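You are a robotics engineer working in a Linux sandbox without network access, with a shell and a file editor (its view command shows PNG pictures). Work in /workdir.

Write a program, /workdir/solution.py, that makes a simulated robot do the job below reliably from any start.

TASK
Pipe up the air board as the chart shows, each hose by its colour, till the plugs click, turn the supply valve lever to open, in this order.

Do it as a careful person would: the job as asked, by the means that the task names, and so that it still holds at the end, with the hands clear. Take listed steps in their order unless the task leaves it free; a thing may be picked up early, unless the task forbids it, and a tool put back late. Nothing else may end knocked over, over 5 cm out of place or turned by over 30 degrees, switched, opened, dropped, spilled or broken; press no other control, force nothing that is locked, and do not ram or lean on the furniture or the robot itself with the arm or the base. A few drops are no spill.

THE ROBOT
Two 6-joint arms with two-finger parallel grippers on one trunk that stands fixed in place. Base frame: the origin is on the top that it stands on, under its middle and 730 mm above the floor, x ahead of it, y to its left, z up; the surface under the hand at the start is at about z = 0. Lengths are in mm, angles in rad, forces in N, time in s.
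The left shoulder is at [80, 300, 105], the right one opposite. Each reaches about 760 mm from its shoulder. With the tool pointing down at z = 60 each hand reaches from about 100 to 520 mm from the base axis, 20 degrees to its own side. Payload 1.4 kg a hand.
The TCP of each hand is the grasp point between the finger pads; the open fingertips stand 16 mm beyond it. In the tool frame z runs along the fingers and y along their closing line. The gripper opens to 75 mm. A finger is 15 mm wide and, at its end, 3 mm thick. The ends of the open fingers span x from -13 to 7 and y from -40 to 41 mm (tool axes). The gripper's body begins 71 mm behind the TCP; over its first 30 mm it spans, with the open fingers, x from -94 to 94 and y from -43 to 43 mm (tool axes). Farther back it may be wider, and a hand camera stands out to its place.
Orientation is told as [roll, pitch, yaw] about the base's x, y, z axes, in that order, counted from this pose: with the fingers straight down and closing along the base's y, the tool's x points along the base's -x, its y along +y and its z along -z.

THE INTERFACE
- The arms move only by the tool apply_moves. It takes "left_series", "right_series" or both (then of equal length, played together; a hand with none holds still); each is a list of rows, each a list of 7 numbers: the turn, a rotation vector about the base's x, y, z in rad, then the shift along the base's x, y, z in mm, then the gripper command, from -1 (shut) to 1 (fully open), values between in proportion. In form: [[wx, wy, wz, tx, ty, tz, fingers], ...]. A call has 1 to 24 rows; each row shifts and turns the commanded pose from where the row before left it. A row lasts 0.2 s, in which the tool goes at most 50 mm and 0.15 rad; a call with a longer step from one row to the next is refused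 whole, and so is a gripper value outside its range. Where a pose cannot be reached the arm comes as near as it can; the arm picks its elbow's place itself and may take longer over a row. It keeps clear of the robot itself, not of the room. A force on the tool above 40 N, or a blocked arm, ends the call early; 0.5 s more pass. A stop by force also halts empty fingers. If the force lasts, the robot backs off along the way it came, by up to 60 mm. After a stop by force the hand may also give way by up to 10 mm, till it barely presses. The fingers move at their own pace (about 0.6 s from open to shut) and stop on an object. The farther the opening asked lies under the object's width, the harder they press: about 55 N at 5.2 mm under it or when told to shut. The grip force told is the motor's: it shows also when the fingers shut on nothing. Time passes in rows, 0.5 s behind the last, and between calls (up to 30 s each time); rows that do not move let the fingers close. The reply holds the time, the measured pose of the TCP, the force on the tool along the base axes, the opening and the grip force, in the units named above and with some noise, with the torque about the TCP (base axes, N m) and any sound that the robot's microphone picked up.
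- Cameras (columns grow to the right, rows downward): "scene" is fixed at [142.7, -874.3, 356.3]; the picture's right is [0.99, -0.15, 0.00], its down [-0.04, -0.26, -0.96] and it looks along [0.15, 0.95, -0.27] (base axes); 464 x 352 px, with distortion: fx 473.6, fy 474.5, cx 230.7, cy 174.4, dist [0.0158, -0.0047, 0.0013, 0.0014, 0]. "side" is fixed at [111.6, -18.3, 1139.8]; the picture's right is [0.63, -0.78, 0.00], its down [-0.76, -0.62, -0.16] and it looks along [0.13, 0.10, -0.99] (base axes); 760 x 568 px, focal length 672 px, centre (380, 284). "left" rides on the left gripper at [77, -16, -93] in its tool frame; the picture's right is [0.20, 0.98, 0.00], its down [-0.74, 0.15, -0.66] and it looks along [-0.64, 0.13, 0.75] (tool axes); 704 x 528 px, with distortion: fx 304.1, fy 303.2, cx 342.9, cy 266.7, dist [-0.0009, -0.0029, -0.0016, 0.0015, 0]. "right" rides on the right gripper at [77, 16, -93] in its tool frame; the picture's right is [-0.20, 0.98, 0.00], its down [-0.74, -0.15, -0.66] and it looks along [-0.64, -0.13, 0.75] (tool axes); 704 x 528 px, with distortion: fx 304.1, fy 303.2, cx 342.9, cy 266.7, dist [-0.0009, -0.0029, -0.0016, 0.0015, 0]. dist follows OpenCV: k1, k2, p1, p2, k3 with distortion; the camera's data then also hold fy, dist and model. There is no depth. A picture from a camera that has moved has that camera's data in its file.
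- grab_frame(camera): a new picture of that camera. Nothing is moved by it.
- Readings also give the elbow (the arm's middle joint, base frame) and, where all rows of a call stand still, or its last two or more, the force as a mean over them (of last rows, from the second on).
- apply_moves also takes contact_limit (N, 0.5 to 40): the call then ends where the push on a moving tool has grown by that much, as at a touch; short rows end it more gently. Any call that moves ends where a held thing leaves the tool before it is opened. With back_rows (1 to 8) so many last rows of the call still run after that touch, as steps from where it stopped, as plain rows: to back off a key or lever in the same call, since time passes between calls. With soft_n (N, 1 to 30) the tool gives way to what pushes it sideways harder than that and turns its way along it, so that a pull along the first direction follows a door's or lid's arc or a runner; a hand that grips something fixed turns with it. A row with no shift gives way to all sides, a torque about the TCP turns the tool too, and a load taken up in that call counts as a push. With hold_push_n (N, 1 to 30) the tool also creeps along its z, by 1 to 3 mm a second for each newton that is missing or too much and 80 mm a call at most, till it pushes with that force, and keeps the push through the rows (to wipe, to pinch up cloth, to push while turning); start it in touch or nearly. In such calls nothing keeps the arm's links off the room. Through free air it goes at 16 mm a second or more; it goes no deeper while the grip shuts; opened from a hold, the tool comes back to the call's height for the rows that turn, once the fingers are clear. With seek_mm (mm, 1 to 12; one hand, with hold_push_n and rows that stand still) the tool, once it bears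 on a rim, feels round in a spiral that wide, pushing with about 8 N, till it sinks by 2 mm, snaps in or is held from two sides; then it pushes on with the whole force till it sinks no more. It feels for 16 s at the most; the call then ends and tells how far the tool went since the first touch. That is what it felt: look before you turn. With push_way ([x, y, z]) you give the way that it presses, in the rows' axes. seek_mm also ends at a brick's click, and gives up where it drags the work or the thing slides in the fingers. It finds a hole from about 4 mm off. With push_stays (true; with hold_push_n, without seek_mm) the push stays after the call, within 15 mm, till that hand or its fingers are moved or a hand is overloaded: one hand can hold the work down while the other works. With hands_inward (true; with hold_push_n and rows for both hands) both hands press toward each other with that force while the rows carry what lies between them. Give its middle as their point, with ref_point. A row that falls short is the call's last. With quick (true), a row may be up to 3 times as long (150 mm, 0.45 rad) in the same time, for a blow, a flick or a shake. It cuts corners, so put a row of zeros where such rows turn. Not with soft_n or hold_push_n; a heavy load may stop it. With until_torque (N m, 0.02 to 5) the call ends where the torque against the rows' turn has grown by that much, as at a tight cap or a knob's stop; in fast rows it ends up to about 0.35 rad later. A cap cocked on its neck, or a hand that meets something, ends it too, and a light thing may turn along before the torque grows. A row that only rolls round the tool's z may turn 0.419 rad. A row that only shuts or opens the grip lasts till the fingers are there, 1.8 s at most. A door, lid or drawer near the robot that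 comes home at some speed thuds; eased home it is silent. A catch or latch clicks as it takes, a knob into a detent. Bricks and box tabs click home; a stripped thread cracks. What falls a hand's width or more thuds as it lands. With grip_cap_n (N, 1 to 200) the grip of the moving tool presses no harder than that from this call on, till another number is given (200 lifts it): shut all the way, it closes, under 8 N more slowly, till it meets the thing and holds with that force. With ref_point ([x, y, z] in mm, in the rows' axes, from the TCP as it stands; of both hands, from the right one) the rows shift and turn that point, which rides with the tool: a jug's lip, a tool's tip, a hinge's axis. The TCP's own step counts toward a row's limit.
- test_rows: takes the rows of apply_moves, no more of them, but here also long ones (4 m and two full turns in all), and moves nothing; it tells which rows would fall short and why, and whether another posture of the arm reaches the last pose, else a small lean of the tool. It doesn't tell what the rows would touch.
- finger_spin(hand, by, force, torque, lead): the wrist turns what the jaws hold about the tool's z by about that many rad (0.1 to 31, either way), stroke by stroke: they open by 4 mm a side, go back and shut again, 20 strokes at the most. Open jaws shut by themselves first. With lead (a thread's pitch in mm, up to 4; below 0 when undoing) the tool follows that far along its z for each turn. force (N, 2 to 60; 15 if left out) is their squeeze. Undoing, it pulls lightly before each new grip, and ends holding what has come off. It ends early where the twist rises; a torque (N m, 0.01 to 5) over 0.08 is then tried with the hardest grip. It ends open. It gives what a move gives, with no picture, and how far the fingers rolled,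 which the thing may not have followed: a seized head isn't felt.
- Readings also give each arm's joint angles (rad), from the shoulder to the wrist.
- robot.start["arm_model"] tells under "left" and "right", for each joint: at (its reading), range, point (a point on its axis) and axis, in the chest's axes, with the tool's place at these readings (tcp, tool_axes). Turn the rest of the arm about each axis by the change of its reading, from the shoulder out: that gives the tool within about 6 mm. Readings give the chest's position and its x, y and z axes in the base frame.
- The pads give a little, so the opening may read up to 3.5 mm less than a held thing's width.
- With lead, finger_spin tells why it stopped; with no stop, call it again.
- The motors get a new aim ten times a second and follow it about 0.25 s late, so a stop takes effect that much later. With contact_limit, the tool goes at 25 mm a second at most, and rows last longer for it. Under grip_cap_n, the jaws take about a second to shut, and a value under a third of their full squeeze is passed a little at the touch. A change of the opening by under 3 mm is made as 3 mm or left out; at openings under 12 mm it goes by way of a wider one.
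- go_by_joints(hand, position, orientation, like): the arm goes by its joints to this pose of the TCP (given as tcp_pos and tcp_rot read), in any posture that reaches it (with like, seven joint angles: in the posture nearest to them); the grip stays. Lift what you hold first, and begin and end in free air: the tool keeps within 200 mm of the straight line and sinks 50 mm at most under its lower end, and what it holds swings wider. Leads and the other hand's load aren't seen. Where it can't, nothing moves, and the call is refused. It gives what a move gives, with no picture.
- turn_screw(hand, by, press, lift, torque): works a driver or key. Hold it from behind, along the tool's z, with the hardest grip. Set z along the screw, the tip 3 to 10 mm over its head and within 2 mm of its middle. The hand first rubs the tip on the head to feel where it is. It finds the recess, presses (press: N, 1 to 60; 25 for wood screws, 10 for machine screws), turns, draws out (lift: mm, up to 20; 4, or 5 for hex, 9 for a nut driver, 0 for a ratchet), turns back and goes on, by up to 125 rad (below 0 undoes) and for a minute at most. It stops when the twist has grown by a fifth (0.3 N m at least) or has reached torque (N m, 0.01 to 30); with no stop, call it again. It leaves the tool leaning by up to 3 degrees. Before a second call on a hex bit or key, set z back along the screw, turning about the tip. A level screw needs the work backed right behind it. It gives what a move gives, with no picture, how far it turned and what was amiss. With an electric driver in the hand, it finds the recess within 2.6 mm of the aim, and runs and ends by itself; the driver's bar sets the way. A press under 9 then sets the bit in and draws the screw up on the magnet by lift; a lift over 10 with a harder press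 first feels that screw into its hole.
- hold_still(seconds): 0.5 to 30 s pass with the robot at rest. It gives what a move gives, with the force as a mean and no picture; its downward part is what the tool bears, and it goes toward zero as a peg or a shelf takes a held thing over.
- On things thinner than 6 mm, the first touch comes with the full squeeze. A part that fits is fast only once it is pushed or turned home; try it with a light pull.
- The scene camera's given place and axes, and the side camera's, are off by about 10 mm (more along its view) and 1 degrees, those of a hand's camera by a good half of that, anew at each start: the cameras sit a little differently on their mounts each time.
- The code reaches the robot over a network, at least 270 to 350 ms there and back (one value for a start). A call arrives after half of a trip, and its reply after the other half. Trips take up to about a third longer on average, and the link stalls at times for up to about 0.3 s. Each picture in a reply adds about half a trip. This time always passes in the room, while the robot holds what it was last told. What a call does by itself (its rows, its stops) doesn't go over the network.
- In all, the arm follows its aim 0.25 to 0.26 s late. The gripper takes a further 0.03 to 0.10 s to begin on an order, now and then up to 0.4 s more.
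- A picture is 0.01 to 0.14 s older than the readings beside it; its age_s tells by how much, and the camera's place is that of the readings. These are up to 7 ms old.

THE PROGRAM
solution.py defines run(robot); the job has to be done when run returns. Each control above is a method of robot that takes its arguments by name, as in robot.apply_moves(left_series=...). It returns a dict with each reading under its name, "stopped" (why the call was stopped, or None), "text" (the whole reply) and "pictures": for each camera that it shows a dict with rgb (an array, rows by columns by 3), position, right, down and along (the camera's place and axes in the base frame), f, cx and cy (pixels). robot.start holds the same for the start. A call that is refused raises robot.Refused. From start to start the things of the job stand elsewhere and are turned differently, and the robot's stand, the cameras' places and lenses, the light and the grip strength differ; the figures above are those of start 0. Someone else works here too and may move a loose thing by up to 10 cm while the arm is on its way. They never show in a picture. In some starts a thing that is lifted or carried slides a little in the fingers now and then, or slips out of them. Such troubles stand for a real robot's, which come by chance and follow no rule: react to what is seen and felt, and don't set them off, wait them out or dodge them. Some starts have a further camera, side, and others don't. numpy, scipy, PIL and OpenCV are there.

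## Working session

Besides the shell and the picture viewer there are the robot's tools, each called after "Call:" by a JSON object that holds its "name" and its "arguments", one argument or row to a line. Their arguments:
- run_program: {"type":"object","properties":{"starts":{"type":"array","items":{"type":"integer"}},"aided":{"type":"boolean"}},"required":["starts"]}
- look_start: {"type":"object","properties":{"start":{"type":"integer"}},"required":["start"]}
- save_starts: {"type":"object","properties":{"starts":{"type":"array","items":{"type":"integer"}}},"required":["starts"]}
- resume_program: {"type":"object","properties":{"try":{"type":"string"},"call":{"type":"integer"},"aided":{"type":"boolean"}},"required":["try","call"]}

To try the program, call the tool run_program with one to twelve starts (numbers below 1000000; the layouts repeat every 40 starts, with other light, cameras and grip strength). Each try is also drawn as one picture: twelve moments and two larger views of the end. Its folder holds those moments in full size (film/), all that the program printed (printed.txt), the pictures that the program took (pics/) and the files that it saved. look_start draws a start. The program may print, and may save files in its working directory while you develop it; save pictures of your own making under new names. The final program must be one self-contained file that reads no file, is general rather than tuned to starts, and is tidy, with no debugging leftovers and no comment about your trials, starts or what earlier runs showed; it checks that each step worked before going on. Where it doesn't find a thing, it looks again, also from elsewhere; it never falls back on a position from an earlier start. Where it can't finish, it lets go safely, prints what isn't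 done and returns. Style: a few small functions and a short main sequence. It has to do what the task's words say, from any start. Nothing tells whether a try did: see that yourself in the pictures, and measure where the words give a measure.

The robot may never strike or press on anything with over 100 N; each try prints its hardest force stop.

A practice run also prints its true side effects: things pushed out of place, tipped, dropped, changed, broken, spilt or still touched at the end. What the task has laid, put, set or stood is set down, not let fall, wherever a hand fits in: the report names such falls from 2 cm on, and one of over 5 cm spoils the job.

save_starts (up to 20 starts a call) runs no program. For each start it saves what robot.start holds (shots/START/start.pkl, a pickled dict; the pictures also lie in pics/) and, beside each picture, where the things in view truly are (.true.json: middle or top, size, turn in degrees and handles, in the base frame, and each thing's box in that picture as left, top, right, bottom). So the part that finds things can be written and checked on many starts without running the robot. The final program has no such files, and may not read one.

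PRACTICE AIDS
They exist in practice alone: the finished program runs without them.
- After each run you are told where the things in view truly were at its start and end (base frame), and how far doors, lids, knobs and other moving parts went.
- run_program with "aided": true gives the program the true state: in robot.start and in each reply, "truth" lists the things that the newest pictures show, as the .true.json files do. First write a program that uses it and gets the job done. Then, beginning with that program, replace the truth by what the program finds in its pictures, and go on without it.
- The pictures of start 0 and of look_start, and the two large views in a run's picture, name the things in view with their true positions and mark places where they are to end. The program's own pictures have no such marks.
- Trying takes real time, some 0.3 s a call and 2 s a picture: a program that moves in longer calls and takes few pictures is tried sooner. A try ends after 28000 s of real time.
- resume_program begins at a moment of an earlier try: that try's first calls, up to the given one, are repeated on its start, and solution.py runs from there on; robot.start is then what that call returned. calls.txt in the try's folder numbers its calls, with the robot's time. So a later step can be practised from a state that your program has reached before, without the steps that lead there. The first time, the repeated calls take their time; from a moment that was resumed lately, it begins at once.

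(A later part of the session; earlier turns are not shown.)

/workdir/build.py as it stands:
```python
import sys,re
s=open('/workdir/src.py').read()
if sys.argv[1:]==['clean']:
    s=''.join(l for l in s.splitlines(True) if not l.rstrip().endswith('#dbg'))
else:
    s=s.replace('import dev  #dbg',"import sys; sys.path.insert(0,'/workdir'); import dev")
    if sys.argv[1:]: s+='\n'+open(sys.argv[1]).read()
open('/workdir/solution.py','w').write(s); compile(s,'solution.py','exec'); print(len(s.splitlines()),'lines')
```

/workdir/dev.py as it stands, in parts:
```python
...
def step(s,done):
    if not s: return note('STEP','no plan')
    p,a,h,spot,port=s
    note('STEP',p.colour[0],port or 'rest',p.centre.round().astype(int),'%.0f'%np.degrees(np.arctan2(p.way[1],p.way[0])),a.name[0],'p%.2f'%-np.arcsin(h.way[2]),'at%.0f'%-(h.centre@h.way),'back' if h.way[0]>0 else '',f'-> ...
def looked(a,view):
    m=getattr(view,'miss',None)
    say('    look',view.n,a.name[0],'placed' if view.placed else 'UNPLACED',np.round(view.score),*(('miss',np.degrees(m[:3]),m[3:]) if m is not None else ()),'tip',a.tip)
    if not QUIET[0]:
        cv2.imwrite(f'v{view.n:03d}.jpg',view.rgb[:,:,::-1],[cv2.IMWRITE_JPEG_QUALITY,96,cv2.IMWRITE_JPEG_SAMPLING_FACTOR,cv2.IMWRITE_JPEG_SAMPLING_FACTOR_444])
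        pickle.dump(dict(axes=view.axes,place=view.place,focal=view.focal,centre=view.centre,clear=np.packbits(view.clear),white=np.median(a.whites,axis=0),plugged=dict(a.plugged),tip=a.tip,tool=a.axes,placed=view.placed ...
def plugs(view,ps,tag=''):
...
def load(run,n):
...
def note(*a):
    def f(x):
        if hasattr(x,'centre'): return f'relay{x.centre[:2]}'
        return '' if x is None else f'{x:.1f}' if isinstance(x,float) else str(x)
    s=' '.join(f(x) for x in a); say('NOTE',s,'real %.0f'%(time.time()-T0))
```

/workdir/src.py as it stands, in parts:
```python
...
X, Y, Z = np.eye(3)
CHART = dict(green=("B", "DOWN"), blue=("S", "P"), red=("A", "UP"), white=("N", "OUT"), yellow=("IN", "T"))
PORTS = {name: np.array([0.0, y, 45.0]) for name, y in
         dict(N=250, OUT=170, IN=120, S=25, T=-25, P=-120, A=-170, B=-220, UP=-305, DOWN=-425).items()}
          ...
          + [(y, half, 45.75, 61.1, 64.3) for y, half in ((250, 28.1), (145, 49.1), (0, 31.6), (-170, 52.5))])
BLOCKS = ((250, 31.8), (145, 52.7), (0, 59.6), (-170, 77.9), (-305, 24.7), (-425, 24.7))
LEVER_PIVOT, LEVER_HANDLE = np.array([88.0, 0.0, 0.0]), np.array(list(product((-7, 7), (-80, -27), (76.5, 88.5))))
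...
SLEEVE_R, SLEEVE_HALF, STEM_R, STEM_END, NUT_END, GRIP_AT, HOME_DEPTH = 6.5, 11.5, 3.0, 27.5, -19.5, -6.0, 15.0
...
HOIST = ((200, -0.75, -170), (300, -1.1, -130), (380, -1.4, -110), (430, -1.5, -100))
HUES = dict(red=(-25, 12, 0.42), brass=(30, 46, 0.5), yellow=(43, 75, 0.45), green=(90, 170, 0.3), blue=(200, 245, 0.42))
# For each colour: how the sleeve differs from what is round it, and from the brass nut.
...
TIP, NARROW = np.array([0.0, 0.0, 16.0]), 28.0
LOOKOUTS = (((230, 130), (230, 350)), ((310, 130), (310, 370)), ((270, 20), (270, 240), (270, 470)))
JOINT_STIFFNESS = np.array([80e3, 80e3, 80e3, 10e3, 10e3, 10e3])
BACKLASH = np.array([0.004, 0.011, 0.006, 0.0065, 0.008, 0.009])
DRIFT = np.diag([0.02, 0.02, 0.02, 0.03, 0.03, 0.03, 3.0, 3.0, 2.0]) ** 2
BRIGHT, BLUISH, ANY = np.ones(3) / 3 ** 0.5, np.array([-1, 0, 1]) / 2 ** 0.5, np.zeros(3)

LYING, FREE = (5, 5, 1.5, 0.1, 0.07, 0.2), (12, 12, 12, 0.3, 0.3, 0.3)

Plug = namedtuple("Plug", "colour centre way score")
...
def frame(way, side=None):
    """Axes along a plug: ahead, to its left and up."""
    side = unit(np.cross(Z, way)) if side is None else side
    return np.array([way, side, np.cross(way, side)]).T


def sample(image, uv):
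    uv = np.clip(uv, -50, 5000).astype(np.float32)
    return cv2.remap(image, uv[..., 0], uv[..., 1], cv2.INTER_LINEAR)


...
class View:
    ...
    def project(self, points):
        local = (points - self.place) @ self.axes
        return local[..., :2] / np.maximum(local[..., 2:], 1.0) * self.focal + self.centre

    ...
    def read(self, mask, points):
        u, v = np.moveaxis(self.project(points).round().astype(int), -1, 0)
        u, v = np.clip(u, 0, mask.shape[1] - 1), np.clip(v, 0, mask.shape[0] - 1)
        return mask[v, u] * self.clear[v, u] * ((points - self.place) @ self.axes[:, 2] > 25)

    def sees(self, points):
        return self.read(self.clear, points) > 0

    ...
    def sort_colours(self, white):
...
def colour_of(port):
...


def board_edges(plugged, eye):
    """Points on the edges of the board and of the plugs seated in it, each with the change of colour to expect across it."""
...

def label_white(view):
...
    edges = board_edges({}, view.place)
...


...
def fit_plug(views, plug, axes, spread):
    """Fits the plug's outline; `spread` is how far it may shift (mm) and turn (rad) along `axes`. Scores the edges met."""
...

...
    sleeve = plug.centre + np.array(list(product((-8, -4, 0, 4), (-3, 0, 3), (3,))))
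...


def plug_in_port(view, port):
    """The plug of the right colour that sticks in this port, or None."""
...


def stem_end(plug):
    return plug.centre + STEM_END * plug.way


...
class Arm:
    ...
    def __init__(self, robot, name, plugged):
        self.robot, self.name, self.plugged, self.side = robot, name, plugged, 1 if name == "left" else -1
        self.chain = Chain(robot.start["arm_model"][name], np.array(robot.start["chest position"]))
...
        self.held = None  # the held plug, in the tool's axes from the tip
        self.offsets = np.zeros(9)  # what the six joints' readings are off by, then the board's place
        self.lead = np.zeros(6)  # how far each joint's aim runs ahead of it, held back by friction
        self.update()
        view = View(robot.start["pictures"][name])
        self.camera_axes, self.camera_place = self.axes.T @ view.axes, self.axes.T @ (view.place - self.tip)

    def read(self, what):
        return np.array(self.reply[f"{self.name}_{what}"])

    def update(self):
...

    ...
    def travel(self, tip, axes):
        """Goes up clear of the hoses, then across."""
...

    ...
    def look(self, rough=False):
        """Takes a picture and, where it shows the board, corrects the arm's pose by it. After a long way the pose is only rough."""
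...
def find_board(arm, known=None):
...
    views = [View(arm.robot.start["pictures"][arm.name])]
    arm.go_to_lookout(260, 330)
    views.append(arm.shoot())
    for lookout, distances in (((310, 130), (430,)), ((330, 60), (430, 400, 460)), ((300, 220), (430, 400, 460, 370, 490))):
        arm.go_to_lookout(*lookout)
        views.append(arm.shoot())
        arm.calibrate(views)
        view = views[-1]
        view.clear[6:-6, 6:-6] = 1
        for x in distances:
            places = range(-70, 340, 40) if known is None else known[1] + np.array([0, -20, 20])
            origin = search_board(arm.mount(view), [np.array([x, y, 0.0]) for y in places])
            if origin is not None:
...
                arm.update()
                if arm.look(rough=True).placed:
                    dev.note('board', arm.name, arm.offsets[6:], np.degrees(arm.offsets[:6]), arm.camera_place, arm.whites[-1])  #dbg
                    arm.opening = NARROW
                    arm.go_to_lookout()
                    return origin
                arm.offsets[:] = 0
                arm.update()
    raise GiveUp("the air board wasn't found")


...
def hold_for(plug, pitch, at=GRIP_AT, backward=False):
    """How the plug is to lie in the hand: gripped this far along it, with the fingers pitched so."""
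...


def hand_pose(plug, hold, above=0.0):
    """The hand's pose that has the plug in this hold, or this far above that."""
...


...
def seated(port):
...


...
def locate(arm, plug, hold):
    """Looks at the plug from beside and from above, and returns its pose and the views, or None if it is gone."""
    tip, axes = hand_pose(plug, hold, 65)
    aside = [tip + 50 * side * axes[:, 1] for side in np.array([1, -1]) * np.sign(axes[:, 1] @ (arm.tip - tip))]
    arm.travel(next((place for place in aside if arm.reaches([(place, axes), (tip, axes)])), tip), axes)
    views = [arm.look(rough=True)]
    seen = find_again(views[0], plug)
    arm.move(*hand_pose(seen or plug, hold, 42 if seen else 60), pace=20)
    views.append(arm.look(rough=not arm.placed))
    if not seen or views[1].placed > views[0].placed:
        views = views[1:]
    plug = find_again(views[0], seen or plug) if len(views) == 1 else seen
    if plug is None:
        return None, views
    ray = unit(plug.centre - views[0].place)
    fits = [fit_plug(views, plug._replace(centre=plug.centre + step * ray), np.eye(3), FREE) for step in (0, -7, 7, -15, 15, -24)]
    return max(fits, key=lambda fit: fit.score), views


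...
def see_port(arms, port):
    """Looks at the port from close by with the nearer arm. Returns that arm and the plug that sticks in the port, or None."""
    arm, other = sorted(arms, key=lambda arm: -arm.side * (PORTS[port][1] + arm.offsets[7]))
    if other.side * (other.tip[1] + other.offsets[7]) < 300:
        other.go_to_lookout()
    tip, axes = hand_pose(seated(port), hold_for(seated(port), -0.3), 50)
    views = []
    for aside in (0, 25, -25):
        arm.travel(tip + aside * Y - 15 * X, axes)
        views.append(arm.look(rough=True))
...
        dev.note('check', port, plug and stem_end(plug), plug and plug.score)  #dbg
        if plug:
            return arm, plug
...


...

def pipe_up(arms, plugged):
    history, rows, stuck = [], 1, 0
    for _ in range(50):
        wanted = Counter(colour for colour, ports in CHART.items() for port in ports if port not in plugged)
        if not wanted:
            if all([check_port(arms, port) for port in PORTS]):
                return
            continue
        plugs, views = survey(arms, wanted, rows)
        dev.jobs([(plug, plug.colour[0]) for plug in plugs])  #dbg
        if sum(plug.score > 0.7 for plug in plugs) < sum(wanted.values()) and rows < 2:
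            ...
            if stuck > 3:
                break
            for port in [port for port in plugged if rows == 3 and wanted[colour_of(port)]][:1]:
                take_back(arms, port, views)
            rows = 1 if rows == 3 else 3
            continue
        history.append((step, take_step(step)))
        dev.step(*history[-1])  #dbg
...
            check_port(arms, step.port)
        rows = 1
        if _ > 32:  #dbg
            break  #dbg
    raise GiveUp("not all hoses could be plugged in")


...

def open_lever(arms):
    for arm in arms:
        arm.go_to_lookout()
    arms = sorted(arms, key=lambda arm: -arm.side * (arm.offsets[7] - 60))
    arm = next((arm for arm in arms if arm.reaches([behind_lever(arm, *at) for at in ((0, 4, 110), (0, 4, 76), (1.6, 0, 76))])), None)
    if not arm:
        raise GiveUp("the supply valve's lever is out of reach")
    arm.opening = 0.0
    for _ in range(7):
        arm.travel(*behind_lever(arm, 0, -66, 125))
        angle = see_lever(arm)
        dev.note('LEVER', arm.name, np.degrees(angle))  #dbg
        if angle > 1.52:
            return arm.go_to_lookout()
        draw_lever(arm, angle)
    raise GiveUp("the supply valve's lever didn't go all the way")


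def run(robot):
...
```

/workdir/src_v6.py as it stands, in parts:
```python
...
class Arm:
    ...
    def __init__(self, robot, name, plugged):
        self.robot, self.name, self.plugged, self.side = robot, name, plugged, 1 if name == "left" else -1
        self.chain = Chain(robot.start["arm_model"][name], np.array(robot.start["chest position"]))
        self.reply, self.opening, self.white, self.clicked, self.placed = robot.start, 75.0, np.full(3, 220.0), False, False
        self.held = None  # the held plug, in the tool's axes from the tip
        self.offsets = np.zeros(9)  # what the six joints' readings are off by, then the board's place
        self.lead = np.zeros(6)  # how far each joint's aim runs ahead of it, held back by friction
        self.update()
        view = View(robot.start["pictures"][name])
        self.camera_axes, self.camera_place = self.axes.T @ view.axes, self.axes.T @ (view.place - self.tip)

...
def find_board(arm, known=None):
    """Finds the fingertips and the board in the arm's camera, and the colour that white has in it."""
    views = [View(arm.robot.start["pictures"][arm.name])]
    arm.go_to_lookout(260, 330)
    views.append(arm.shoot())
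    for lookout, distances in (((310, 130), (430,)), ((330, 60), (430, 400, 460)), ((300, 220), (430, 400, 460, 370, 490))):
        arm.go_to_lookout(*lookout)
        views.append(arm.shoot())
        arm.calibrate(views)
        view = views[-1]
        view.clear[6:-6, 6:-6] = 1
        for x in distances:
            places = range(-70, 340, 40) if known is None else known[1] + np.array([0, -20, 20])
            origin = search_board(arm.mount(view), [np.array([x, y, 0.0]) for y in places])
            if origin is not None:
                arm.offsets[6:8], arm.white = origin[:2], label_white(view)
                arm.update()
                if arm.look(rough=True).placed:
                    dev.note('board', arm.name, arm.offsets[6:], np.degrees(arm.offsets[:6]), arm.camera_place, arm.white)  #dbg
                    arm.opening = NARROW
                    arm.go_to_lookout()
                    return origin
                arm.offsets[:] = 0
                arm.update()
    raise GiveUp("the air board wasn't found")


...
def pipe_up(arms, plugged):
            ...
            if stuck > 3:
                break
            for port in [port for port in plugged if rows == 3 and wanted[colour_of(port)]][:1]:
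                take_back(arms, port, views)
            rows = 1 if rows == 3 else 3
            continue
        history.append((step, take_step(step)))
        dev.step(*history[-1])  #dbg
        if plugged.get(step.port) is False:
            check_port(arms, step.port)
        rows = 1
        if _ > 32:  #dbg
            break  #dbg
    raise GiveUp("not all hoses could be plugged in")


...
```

```bash
cd /workdir && cp src.py src_v6.py && cat > /tmp/p2.py <<'EOF'
s=open('/workdir/src.py').read()
def rep(a,b):
    global s
    assert s.count(a)==1,(s.count(a),a)
    s=s.replace(a,b)
rep('''def label_white(view):
    edges = board_edges({}, view.place)
    use = view.sees(edges.point) & (edges.weight == 1)
    return np.percentile(sample(view.image, view.project(edges.point + 1.8 * edges.inward)[use][None])[0], 70, axis=0)
''','''def label_white(view):
    """The colour that the white labels have in the view, or None if too little of them is seen."""
    edges = board_edges({}, view.place)
    spots = view.project(edges.point + 1.8 * edges.inward)[view.sees(edges.point) & (edges.weight == 1)]
    return np.percentile(sample(view.image, spots[None])[0], 70, axis=0) if len(spots) > 5 else None
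''')
rep('''        self.reply, self.opening, self.white, self.clicked, self.placed = robot.start, 75.0, np.full(3, 220.0), False, False
''','''        self.reply, self.opening, self.clicked, self.placed = robot.start, 75.0, False, False
        self.whites = [np.full(3, 200.0)]  # the colours that white has had in the camera
''')
rep('''            self.update()
            view.miss = miss  #dbg
        view.sort_colours(self.white)
''','''            self.update()
            view.miss = miss  #dbg
            white = label_white(view)
            if white is not None:
                self.whites.append(white)
        view.sort_colours(np.median(self.whites, axis=0))
''')
rep('''"""Finds the fingertips and the board in the arm's camera, and the colour that white has in it."""''','''"""Finds the fingertips and the board in the arm's camera. Returns the board's place in the base frame."""''')
rep("arm.offsets[6:8], arm.white = origin[:2], label_white(view)","arm.offsets[6:8] = origin[:2]")
rep("arm.camera_place, arm.white)  #dbg","arm.camera_place, arm.whites[-1])  #dbg")
rep('''def plug_in_port(view, port):
    """The plug of the right colour that sticks in this port, or None."""
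    colour = colour_of(port)
    guesses = (Plug(colour, PORTS[port] + (depth - STEM_END) * X, X, 0) for depth in (15, 11, 7, 3))
    plug = max((fit_plug([view], guess, np.eye(3), (3, 0.7, 0.5, 0.1, 0.03, 0.06)) for guess in guesses), key=lambda plug: plug.score)
    sleeve = plug.centre + np.array(list(product((-8, -4, 0, 4), (-3, 0, 3), (3,))))
    return plug if plug.score > 0.6 and view.read(view.masks[colour.replace("white", "pale")], sleeve).mean() > 0.5 else None
''','''def shows_sleeve(view, plug):
    """Whether the view has the plug's colour where its sleeve would be, in line with the ports."""
    sleeve = plug.centre + np.array(list(product((-8, -4, 0, 4), (-3, 0, 3), (3,))))
    return view.read(view.masks[plug.colour.replace("white", "pale")], sleeve).mean() > 0.5


def plug_in_port(view, port):
    """The plug of the right colour that sticks in this port, or None."""
    guesses = (Plug(colour_of(port), PORTS[port] + (depth - STEM_END) * X, X, 0) for depth in (15, 18, 11, 7, 3))
    fits = (fit_plug([view], guess, np.eye(3), (3, 0.7, 0.5, 0.1, 0.03, 0.06)) for guess in guesses)
    return max((fit for fit in fits if fit.score > 0.6 and shows_sleeve(view, fit)), key=lambda fit: fit.score, default=None)
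''')
rep('''    for aside in (0, 25, -25):
        tip, axes = hand_pose(seated(port), hold_for(seated(port), -0.3), 50)
        arm.travel(tip + aside * Y - 15 * X, axes)
        plug = plug_in_port(arm.look(rough=True), port)
        dev.note('check', port, plug and stem_end(plug), plug and plug.score)  #dbg
        if plug:
            break
    return arm, plug
''','''    tip, axes = hand_pose(seated(port), hold_for(seated(port), -0.3), 50)
    views = []
    for aside in (0, 25, -25):
        arm.travel(tip + aside * Y - 15 * X, axes)
        views.append(arm.look(rough=True))
        plug = plug_in_port(views[-1], port)
        dev.note('check', port, plug and stem_end(plug), plug and plug.score)  #dbg
        if plug:
            return arm, plug
    return arm, seated(port) if arm.plugged.get(port) and any(shows_sleeve(view, seated(port)) for view in views) else None
''')
rep('''    if plug is None:
        del arm.plugged[port]
        return False
    arm.plugged[port] &= bool(stem_end(plug)[0] > HOME_DEPTH - 1.8)
''','''    if plug is None:
        arm.plugged.pop(port, None)
        return False
    arm.plugged[port] = arm.plugged.get(port, False) and bool(stem_end(plug)[0] > HOME_DEPTH - 1.8)
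''')
rep('''        if plugged.get(step.port) is False:
''','''        if step.port and not plugged.get(step.port):
''')
open('/workdir/src.py','w').write(s)
d=open('/workdir/dev.py').read()
d=d.replace("white=a.white,","white=np.median(a.whites,axis=0),"); open('/workdir/dev.py','w').write(d)
EOF
python /tmp/p2.py && cat > t_check.py <<'EOF'
import sys,glob,re; sys.path.insert(0,'/workdir')
import dev,src,cv2,numpy as np
from src import *
from multiprocessing import Pool
cv2.setNumThreads(1)
def one(run):
    tr=open(run+'/trace.txt').read()
    who={int(n):a for n,a in re.findall(r'look (\d+) (\w)',tr)}
    checks={int(n):p for n,p in re.findall(r'look (\d+) .*\nNOTE check (\w+)',tr)}
    whites={'l':[],'r':[]}; out=[]
    for n in sorted(who):
        if n%4 and n not in checks: continue
        v=dev.load(run,n)
        w=label_white(v) if v.placed else None
        if w is not None: whites[who[n]].append(w)
        if n in checks:
            v.sort_colours(np.median(whites[who[n]],0)); p=plug_in_port(v,checks[n])
            out.append((run[5:],n,checks[n],v.plugged.get(checks[n]),p and stem_end(p)[0],p and p.score,shows_sleeve(v,seated(checks[n]))))
    return out
if __name__=='__main__':
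    with Pool(2) as P: R=sum(P.map(one,sorted(glob.glob('runs/02[678]_start*')),1),[])
    good=[r for r in R if r[3] and r[4] and 14<r[4]<16.8 and r[6]]
    print(len(R),len(good))
    for r in R:
        if r not in good: print(*[round(float(x),2) if isinstance(x,float) else x for x in r])
EOF
OMP_NUM_THREADS=1 OPENBLAS_NUM_THREADS=1 timeout 560 python t_check.py
```

```text
262 241
026_start13 207 DOWN True 18.55 0.94 True
026_start17 266 IN True 16.87 0.97 True
026_start17 273 DOWN True 18.35 0.88 True
026_start18 267 DOWN True 17.54 0.96 True
027_start19 217 DOWN True 17.88 0.88 True
027_start20 183 DOWN True 16.89 0.82 True
027_start21 186 DOWN True 17.04 0.89 True
027_start23 57 S False None None True
027_start23 58 S False None None True
027_start23 59 S False None None True
027_start23 93 B True 16.9 0.93 True
027_start23 256 N False 16.22 0.97 True
028_start25 213 S True None None True
028_start29 224 DOWN True 19.07 0.9 True
028_start29 225 DOWN True 19.21 0.98 True
028_start29 226 DOWN True 19.55 0.83 True
028_start33 193 A True 16.81 1.0 True
028_start34 171 DOWN True 17.97 0.93 True
028_start35 121 OUT False 6.45 0.79 True
028_start35 207 DOWN True 17.38 0.97 True
028_start36 160 DOWN True 17.84 0.98 True
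```

```bash
cd /workdir && python build.py clean && grep -n "dev\b\|dbg\|open(\|truth\|print(\|pickle\|start[0-9]\|TODO" solution.py; python -m pyflakes solution.py 2>&1 | head; python - <<'EOF'
import ast,re
s=open('/workdir/solution.py').read(); t=ast.parse(s)
names=[n.name for n in ast.walk(t) if isinstance(n,(ast.FunctionDef,ast.ClassDef))]
for n in t.body:
    if isinstance(n,ast.Assign): names+=[x.id for x in ast.walk(n.targets[0]) if isinstance(x,ast.Name)]
    if isinstance(n,(ast.Import,ast.ImportFrom)): names+=[a.asname or a.name for a in n.names]
print('unused:',[n for n in names if len(re.findall(r'\b'+n+r'\b',s))<2])
attrs={n.attr for n in ast.walk(t) if isinstance(n,ast.Attribute) and isinstance(n.ctx,ast.Store)}
loads={n.attr for n in ast.walk(t) if isinstance(n,ast.Attribute) and isinstance(n.ctx,ast.Load)}
print('stored only:',attrs-loads)
for f in ast.walk(t):
    if isinstance(f,ast.FunctionDef):
        st={n.id for n in ast.walk(f) if isinstance(n,ast.Name) and isinstance(n.ctx,ast.Store)}|{a.arg for a in f.args.args}
        ld={n.id for n in ast.walk(f) if isinstance(n,ast.Name) and isinstance(n.ctx,ast.Load)}
        if st-ld-{'_','self'}: print(f.name,st-ld-{'_','self'})
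print('longest',max(map(len,s.splitlines())), sorted(((f.end_lineno-f.lineno+1,f.name) for f in ast.walk(t) if isinstance(f,ast.FunctionDef)))[-6:])
EOF
grep -n "#" solution.py | cut -c1-190
```

```text
1295 lines
1293:        print("All hoses are plugged in and the supply valve is open.")
1295:        print(f"Not done: {reason}. Ports left open: {[port for port in PORTS if not plugged.get(port)]}; the supply valve isn't open.")
python3.13: No module named pyflakes
unused: []
stored only: set()
longest 151 [(23, 'board_edges'), (23, 'feed'), (24, 'find_board'), (26, 'pipe_up'), (28, 'find_plugs'), (30, 'plug_edges')]
19:# White labels on the blocks: middle y, half width, front x, back x, height.
26:# A plug, measured along its axis from the middle of its sleeve.
29:# Where to grip: by the sleeve, the nut or the hose, each with how unwelcome it is.
31:# Drawing a loose hose up by one plug till it hangs clear: the height, the hand's pitch and the least x at each stage.
34:# For each colour: how the sleeve differs from what is round it, and from the brass nut.
37:# Cross-sections of a finger, from its tip up: z, back x, front x, inner y, outer y.
92:# ---- Pictures ----
199:# ---- The board in a picture ----
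303:# ---- Plugs in a picture ----
413:# ---- The arms ----
466:        self.whites = [np.full(3, 200.0)]  # the colours that white has had in the camera
467:        self.held = None  # the held plug, in the tool's axes from the tip
468:        self.offsets = np.zeros(9)  # what the six joints' readings are off by, then the board's place
469:        self.lead = np.zeros(6)  # how far each joint's aim runs ahead of it, held back by friction
638:# ---- Handling a plug ----
736:    arm.hold(plug._replace(centre=plug.centre + min(arm.tip[2] - 1.5, 0) * Z))  # the fingertips get no lower than the table
753:        if 4.5 < short < 11 and shift.any():  # a finger stands on what lies close beside: sweep the plug away from that
847:        if -10 < depth < 1:  # it stands on the rim, so it is farther along the line of sight than it seemed
853:        if arm.tip[0] > back[0] + 15:  # the bore holds it fast
905:# ---- Choosing what to do ----
1146:# ---- The job ----
1287:    plugged = {}  # the ports with a plug in them, each with whether it has clicked
```

```bash
cd /workdir && cat > /tmp/p3.py <<'EOF'
s=open('/workdir/src.py').read()
def rep(a,b):
    global s
    assert s.count(a)==1,(s.count(a),a)
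    s=s.replace(a,b)
rep('CHART = dict(green','# The chart on the board: the two ports of each hose, the right one first.\nCHART = dict(green')
rep('BLOCKS = (','# The blocks: middle y, half width.\nBLOCKS = (')
rep('HUES = dict(','# For each colour: its range of hue and its least saturation.\nHUES = dict(')
rep('LOOKOUTS = (','# Rows of places to look over the table from, in the base frame, for the left arm.\nLOOKOUTS = (')
rep('JOINT_STIFFNESS = ',"# The joints' stiffness (N mm per rad) and play (rad), and how far their readings and the board's place may be off.\nJOINT_STIFFNESS = ")
rep('''ANY = np.ones(3) / 3 ** 0.5, np.array([-1, 0, 1]) / 2 ** 0.5, np.zeros(3)

LYING, FREE =''','''ANY = np.ones(3) / 3 ** 0.5, np.array([-1, 0, 1]) / 2 ** 0.5, np.zeros(3)
# How far a fit may shift (mm) and turn (rad) a plug that lies on the table, and one that may be in the air.
LYING, FREE =''')
rep('BRIGHT, BLUISH, ANY =','# Changes of colour to expect across an edge.\nBRIGHT, BLUISH, ANY =')
rep('''def pipe_up(arms, plugged):
''','''def pipe_up(arms, plugged):
    """Looks, takes one step and looks again, till every port is seen to have its plug home."""
''')
rep('''def open_lever(arms):
''','''def open_lever(arms):
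    """Draws the lever toward the robot till it is seen to stand open."""
''')
open('/workdir/src.py','w').write(s)
EOF
python /tmp/p3.py && python build.py clean && sed -n 1,56p solution.py | cut -c1-170 && cp solution.py sol_clean1.py
```

```text
1303 lines
"""Pipes up the air board by its chart, then opens the supply valve.

Positions are in the board's frame (mm): x = 0 at the port faces, y = 0 at the supply block's middle, z = 0 on the
table. The arms' readings are only roughly true, so every hand picture is matched to the board's outline to place the hand.
"""
from collections import Counter, namedtuple
from copy import copy
from functools import lru_cache
from itertools import islice, permutations, product

import cv2
import numpy as np
from scipy.spatial.transform import Rotation

X, Y, Z = np.eye(3)
# The chart on the board: the two ports of each hose, the right one first.
CHART = dict(green=("B", "DOWN"), blue=("S", "P"), red=("A", "UP"), white=("N", "OUT"), yellow=("IN", "T"))
PORTS = {name: np.array([0.0, y, 45.0]) for name, y in
         dict(N=250, OUT=170, IN=120, S=25, T=-25, P=-120, A=-170, B=-220, UP=-305, DOWN=-425).items()}
# White labels on the blocks: middle y, half width, front x, back x, height.
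LABELS = ([(PORTS[name][1], 12.05, 15.35, 39.45, 64.3) for name in "NSTPAB"]
          + [(PORTS[name][1], 22.05, 15.35, 39.45, 64.3) for name in ("OUT", "IN")]
          + [(PORTS[name][1], 22.1, 10.75, 39.2, 64.5) for name in ("UP", "DOWN")]
          + [(y, half, 45.75, 61.1, 64.3) for y, half in ((250, 28.1), (145, 49.1), (0, 31.6), (-170, 52.5))])
# The blocks: middle y, half width.
BLOCKS = ((250, 31.8), (145, 52.7), (0, 59.6), (-170, 77.9), (-305, 24.7), (-425, 24.7))
LEVER_PIVOT, LEVER_HANDLE = np.array([88.0, 0.0, 0.0]), np.array(list(product((-7, 7), (-80, -27), (76.5, 88.5))))
# A plug, measured along its axis from the middle of its sleeve.
SLEEVE_R, SLEEVE_HALF, STEM_R, STEM_END, NUT_END, GRIP_AT, HOME_DEPTH = 6.5, 11.5, 3.0, 27.5, -19.5, -6.0, 15.0
HOSE_LENGTH = 330.0
# Where to grip: by the sleeve, the nut or the hose, each with how unwelcome it is.
GRIPS = {GRIP_AT: 0.0, -15.5: 1.0, -50.0: 2.0, -80.0: 2.5, -110.0: 4.0, -140.0: 6.0}
# Drawing a loose hose up by one plug till it hangs clear: the height, the hand's pitch and the least x at each stage.
HOIST = ((200, -0.75, -170), (300, -1.1, -130), (380, -1.4, -110), (430, -1.5, -100))
# For each colour: its range of hue and its least saturation.
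HUES = dict(red=(-25, 12, 0.42), brass=(30, 46, 0.5), yellow=(43, 75, 0.45), green=(90, 170, 0.3), blue=(200, 245, 0.42))
# For each colour: how the sleeve differs from what is round it, and from the brass nut.
TINTS = dict(red=((2, -1, -1), (2, -1, 0)), green=((-1, 2, -1), (-1, 2, 1)), blue=((-2, -1, 3), (-1, 0, 2)),
             yellow=((1, 1, -2), (1, 1, 0)), white=((1, 1, 1), (1, 1, 2)))
# Cross-sections of a finger, from its tip up: z, back x, front x, inner y, outer y.
FINGER = ((0, -2, 2, 0, 2.8), (-20, -23, 2.2, 0.6, 6), (-44, -45, 3.3, 2.6, 15), (-75, -70, 2.5, 3.5, 28))
TIP, NARROW = np.array([0.0, 0.0, 16.0]), 28.0
# Rows of places to look over the table from, in the base frame, for the left arm.
LOOKOUTS = (((230, 130), (230, 350)), ((310, 130), (310, 370)), ((270, 20), (270, 240), (270, 470)))
# The joints' stiffness (N mm per rad) and play (rad), and how far their readings and the board's place may be off.
JOINT_STIFFNESS = np.array([80e3, 80e3, 80e3, 10e3, 10e3, 10e3])
BACKLASH = np.array([0.004, 0.011, 0.006, 0.0065, 0.008, 0.009])
DRIFT = np.diag([0.02, 0.02, 0.02, 0.03, 0.03, 0.03, 3.0, 3.0, 2.0]) ** 2
# Changes of colour to expect across an edge.
BRIGHT, BLUISH, ANY = np.ones(3) / 3 ** 0.5, np.array([-1, 0, 1]) / 2 ** 0.5, np.zeros(3)
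# How far a fit may shift (mm) and turn (rad) a plug that lies on the table, and one that may be in the air.
LYING, FREE = (5, 5, 1.5, 0.1, 0.07, 0.2), (12, 12, 12, 0.3, 0.3, 0.3)

Plug = namedtuple("Plug", "colour centre way score")
Step = namedtuple("Step", "plug arm hold spot port")
Edges = namedtuple("Edges", "point along inward signal weight ridge")
```

```bash
cd /workdir && sed -i 's/the two ports of each hose, the right one first/the two ports of each hose, the left one first/' src.py && python build.py clean && cp solution.py sol_clean1.py && grep -n "left one first" solution.py
```

```text
1303 lines
16:# The chart on the board: the two ports of each hose, the left one first.
```

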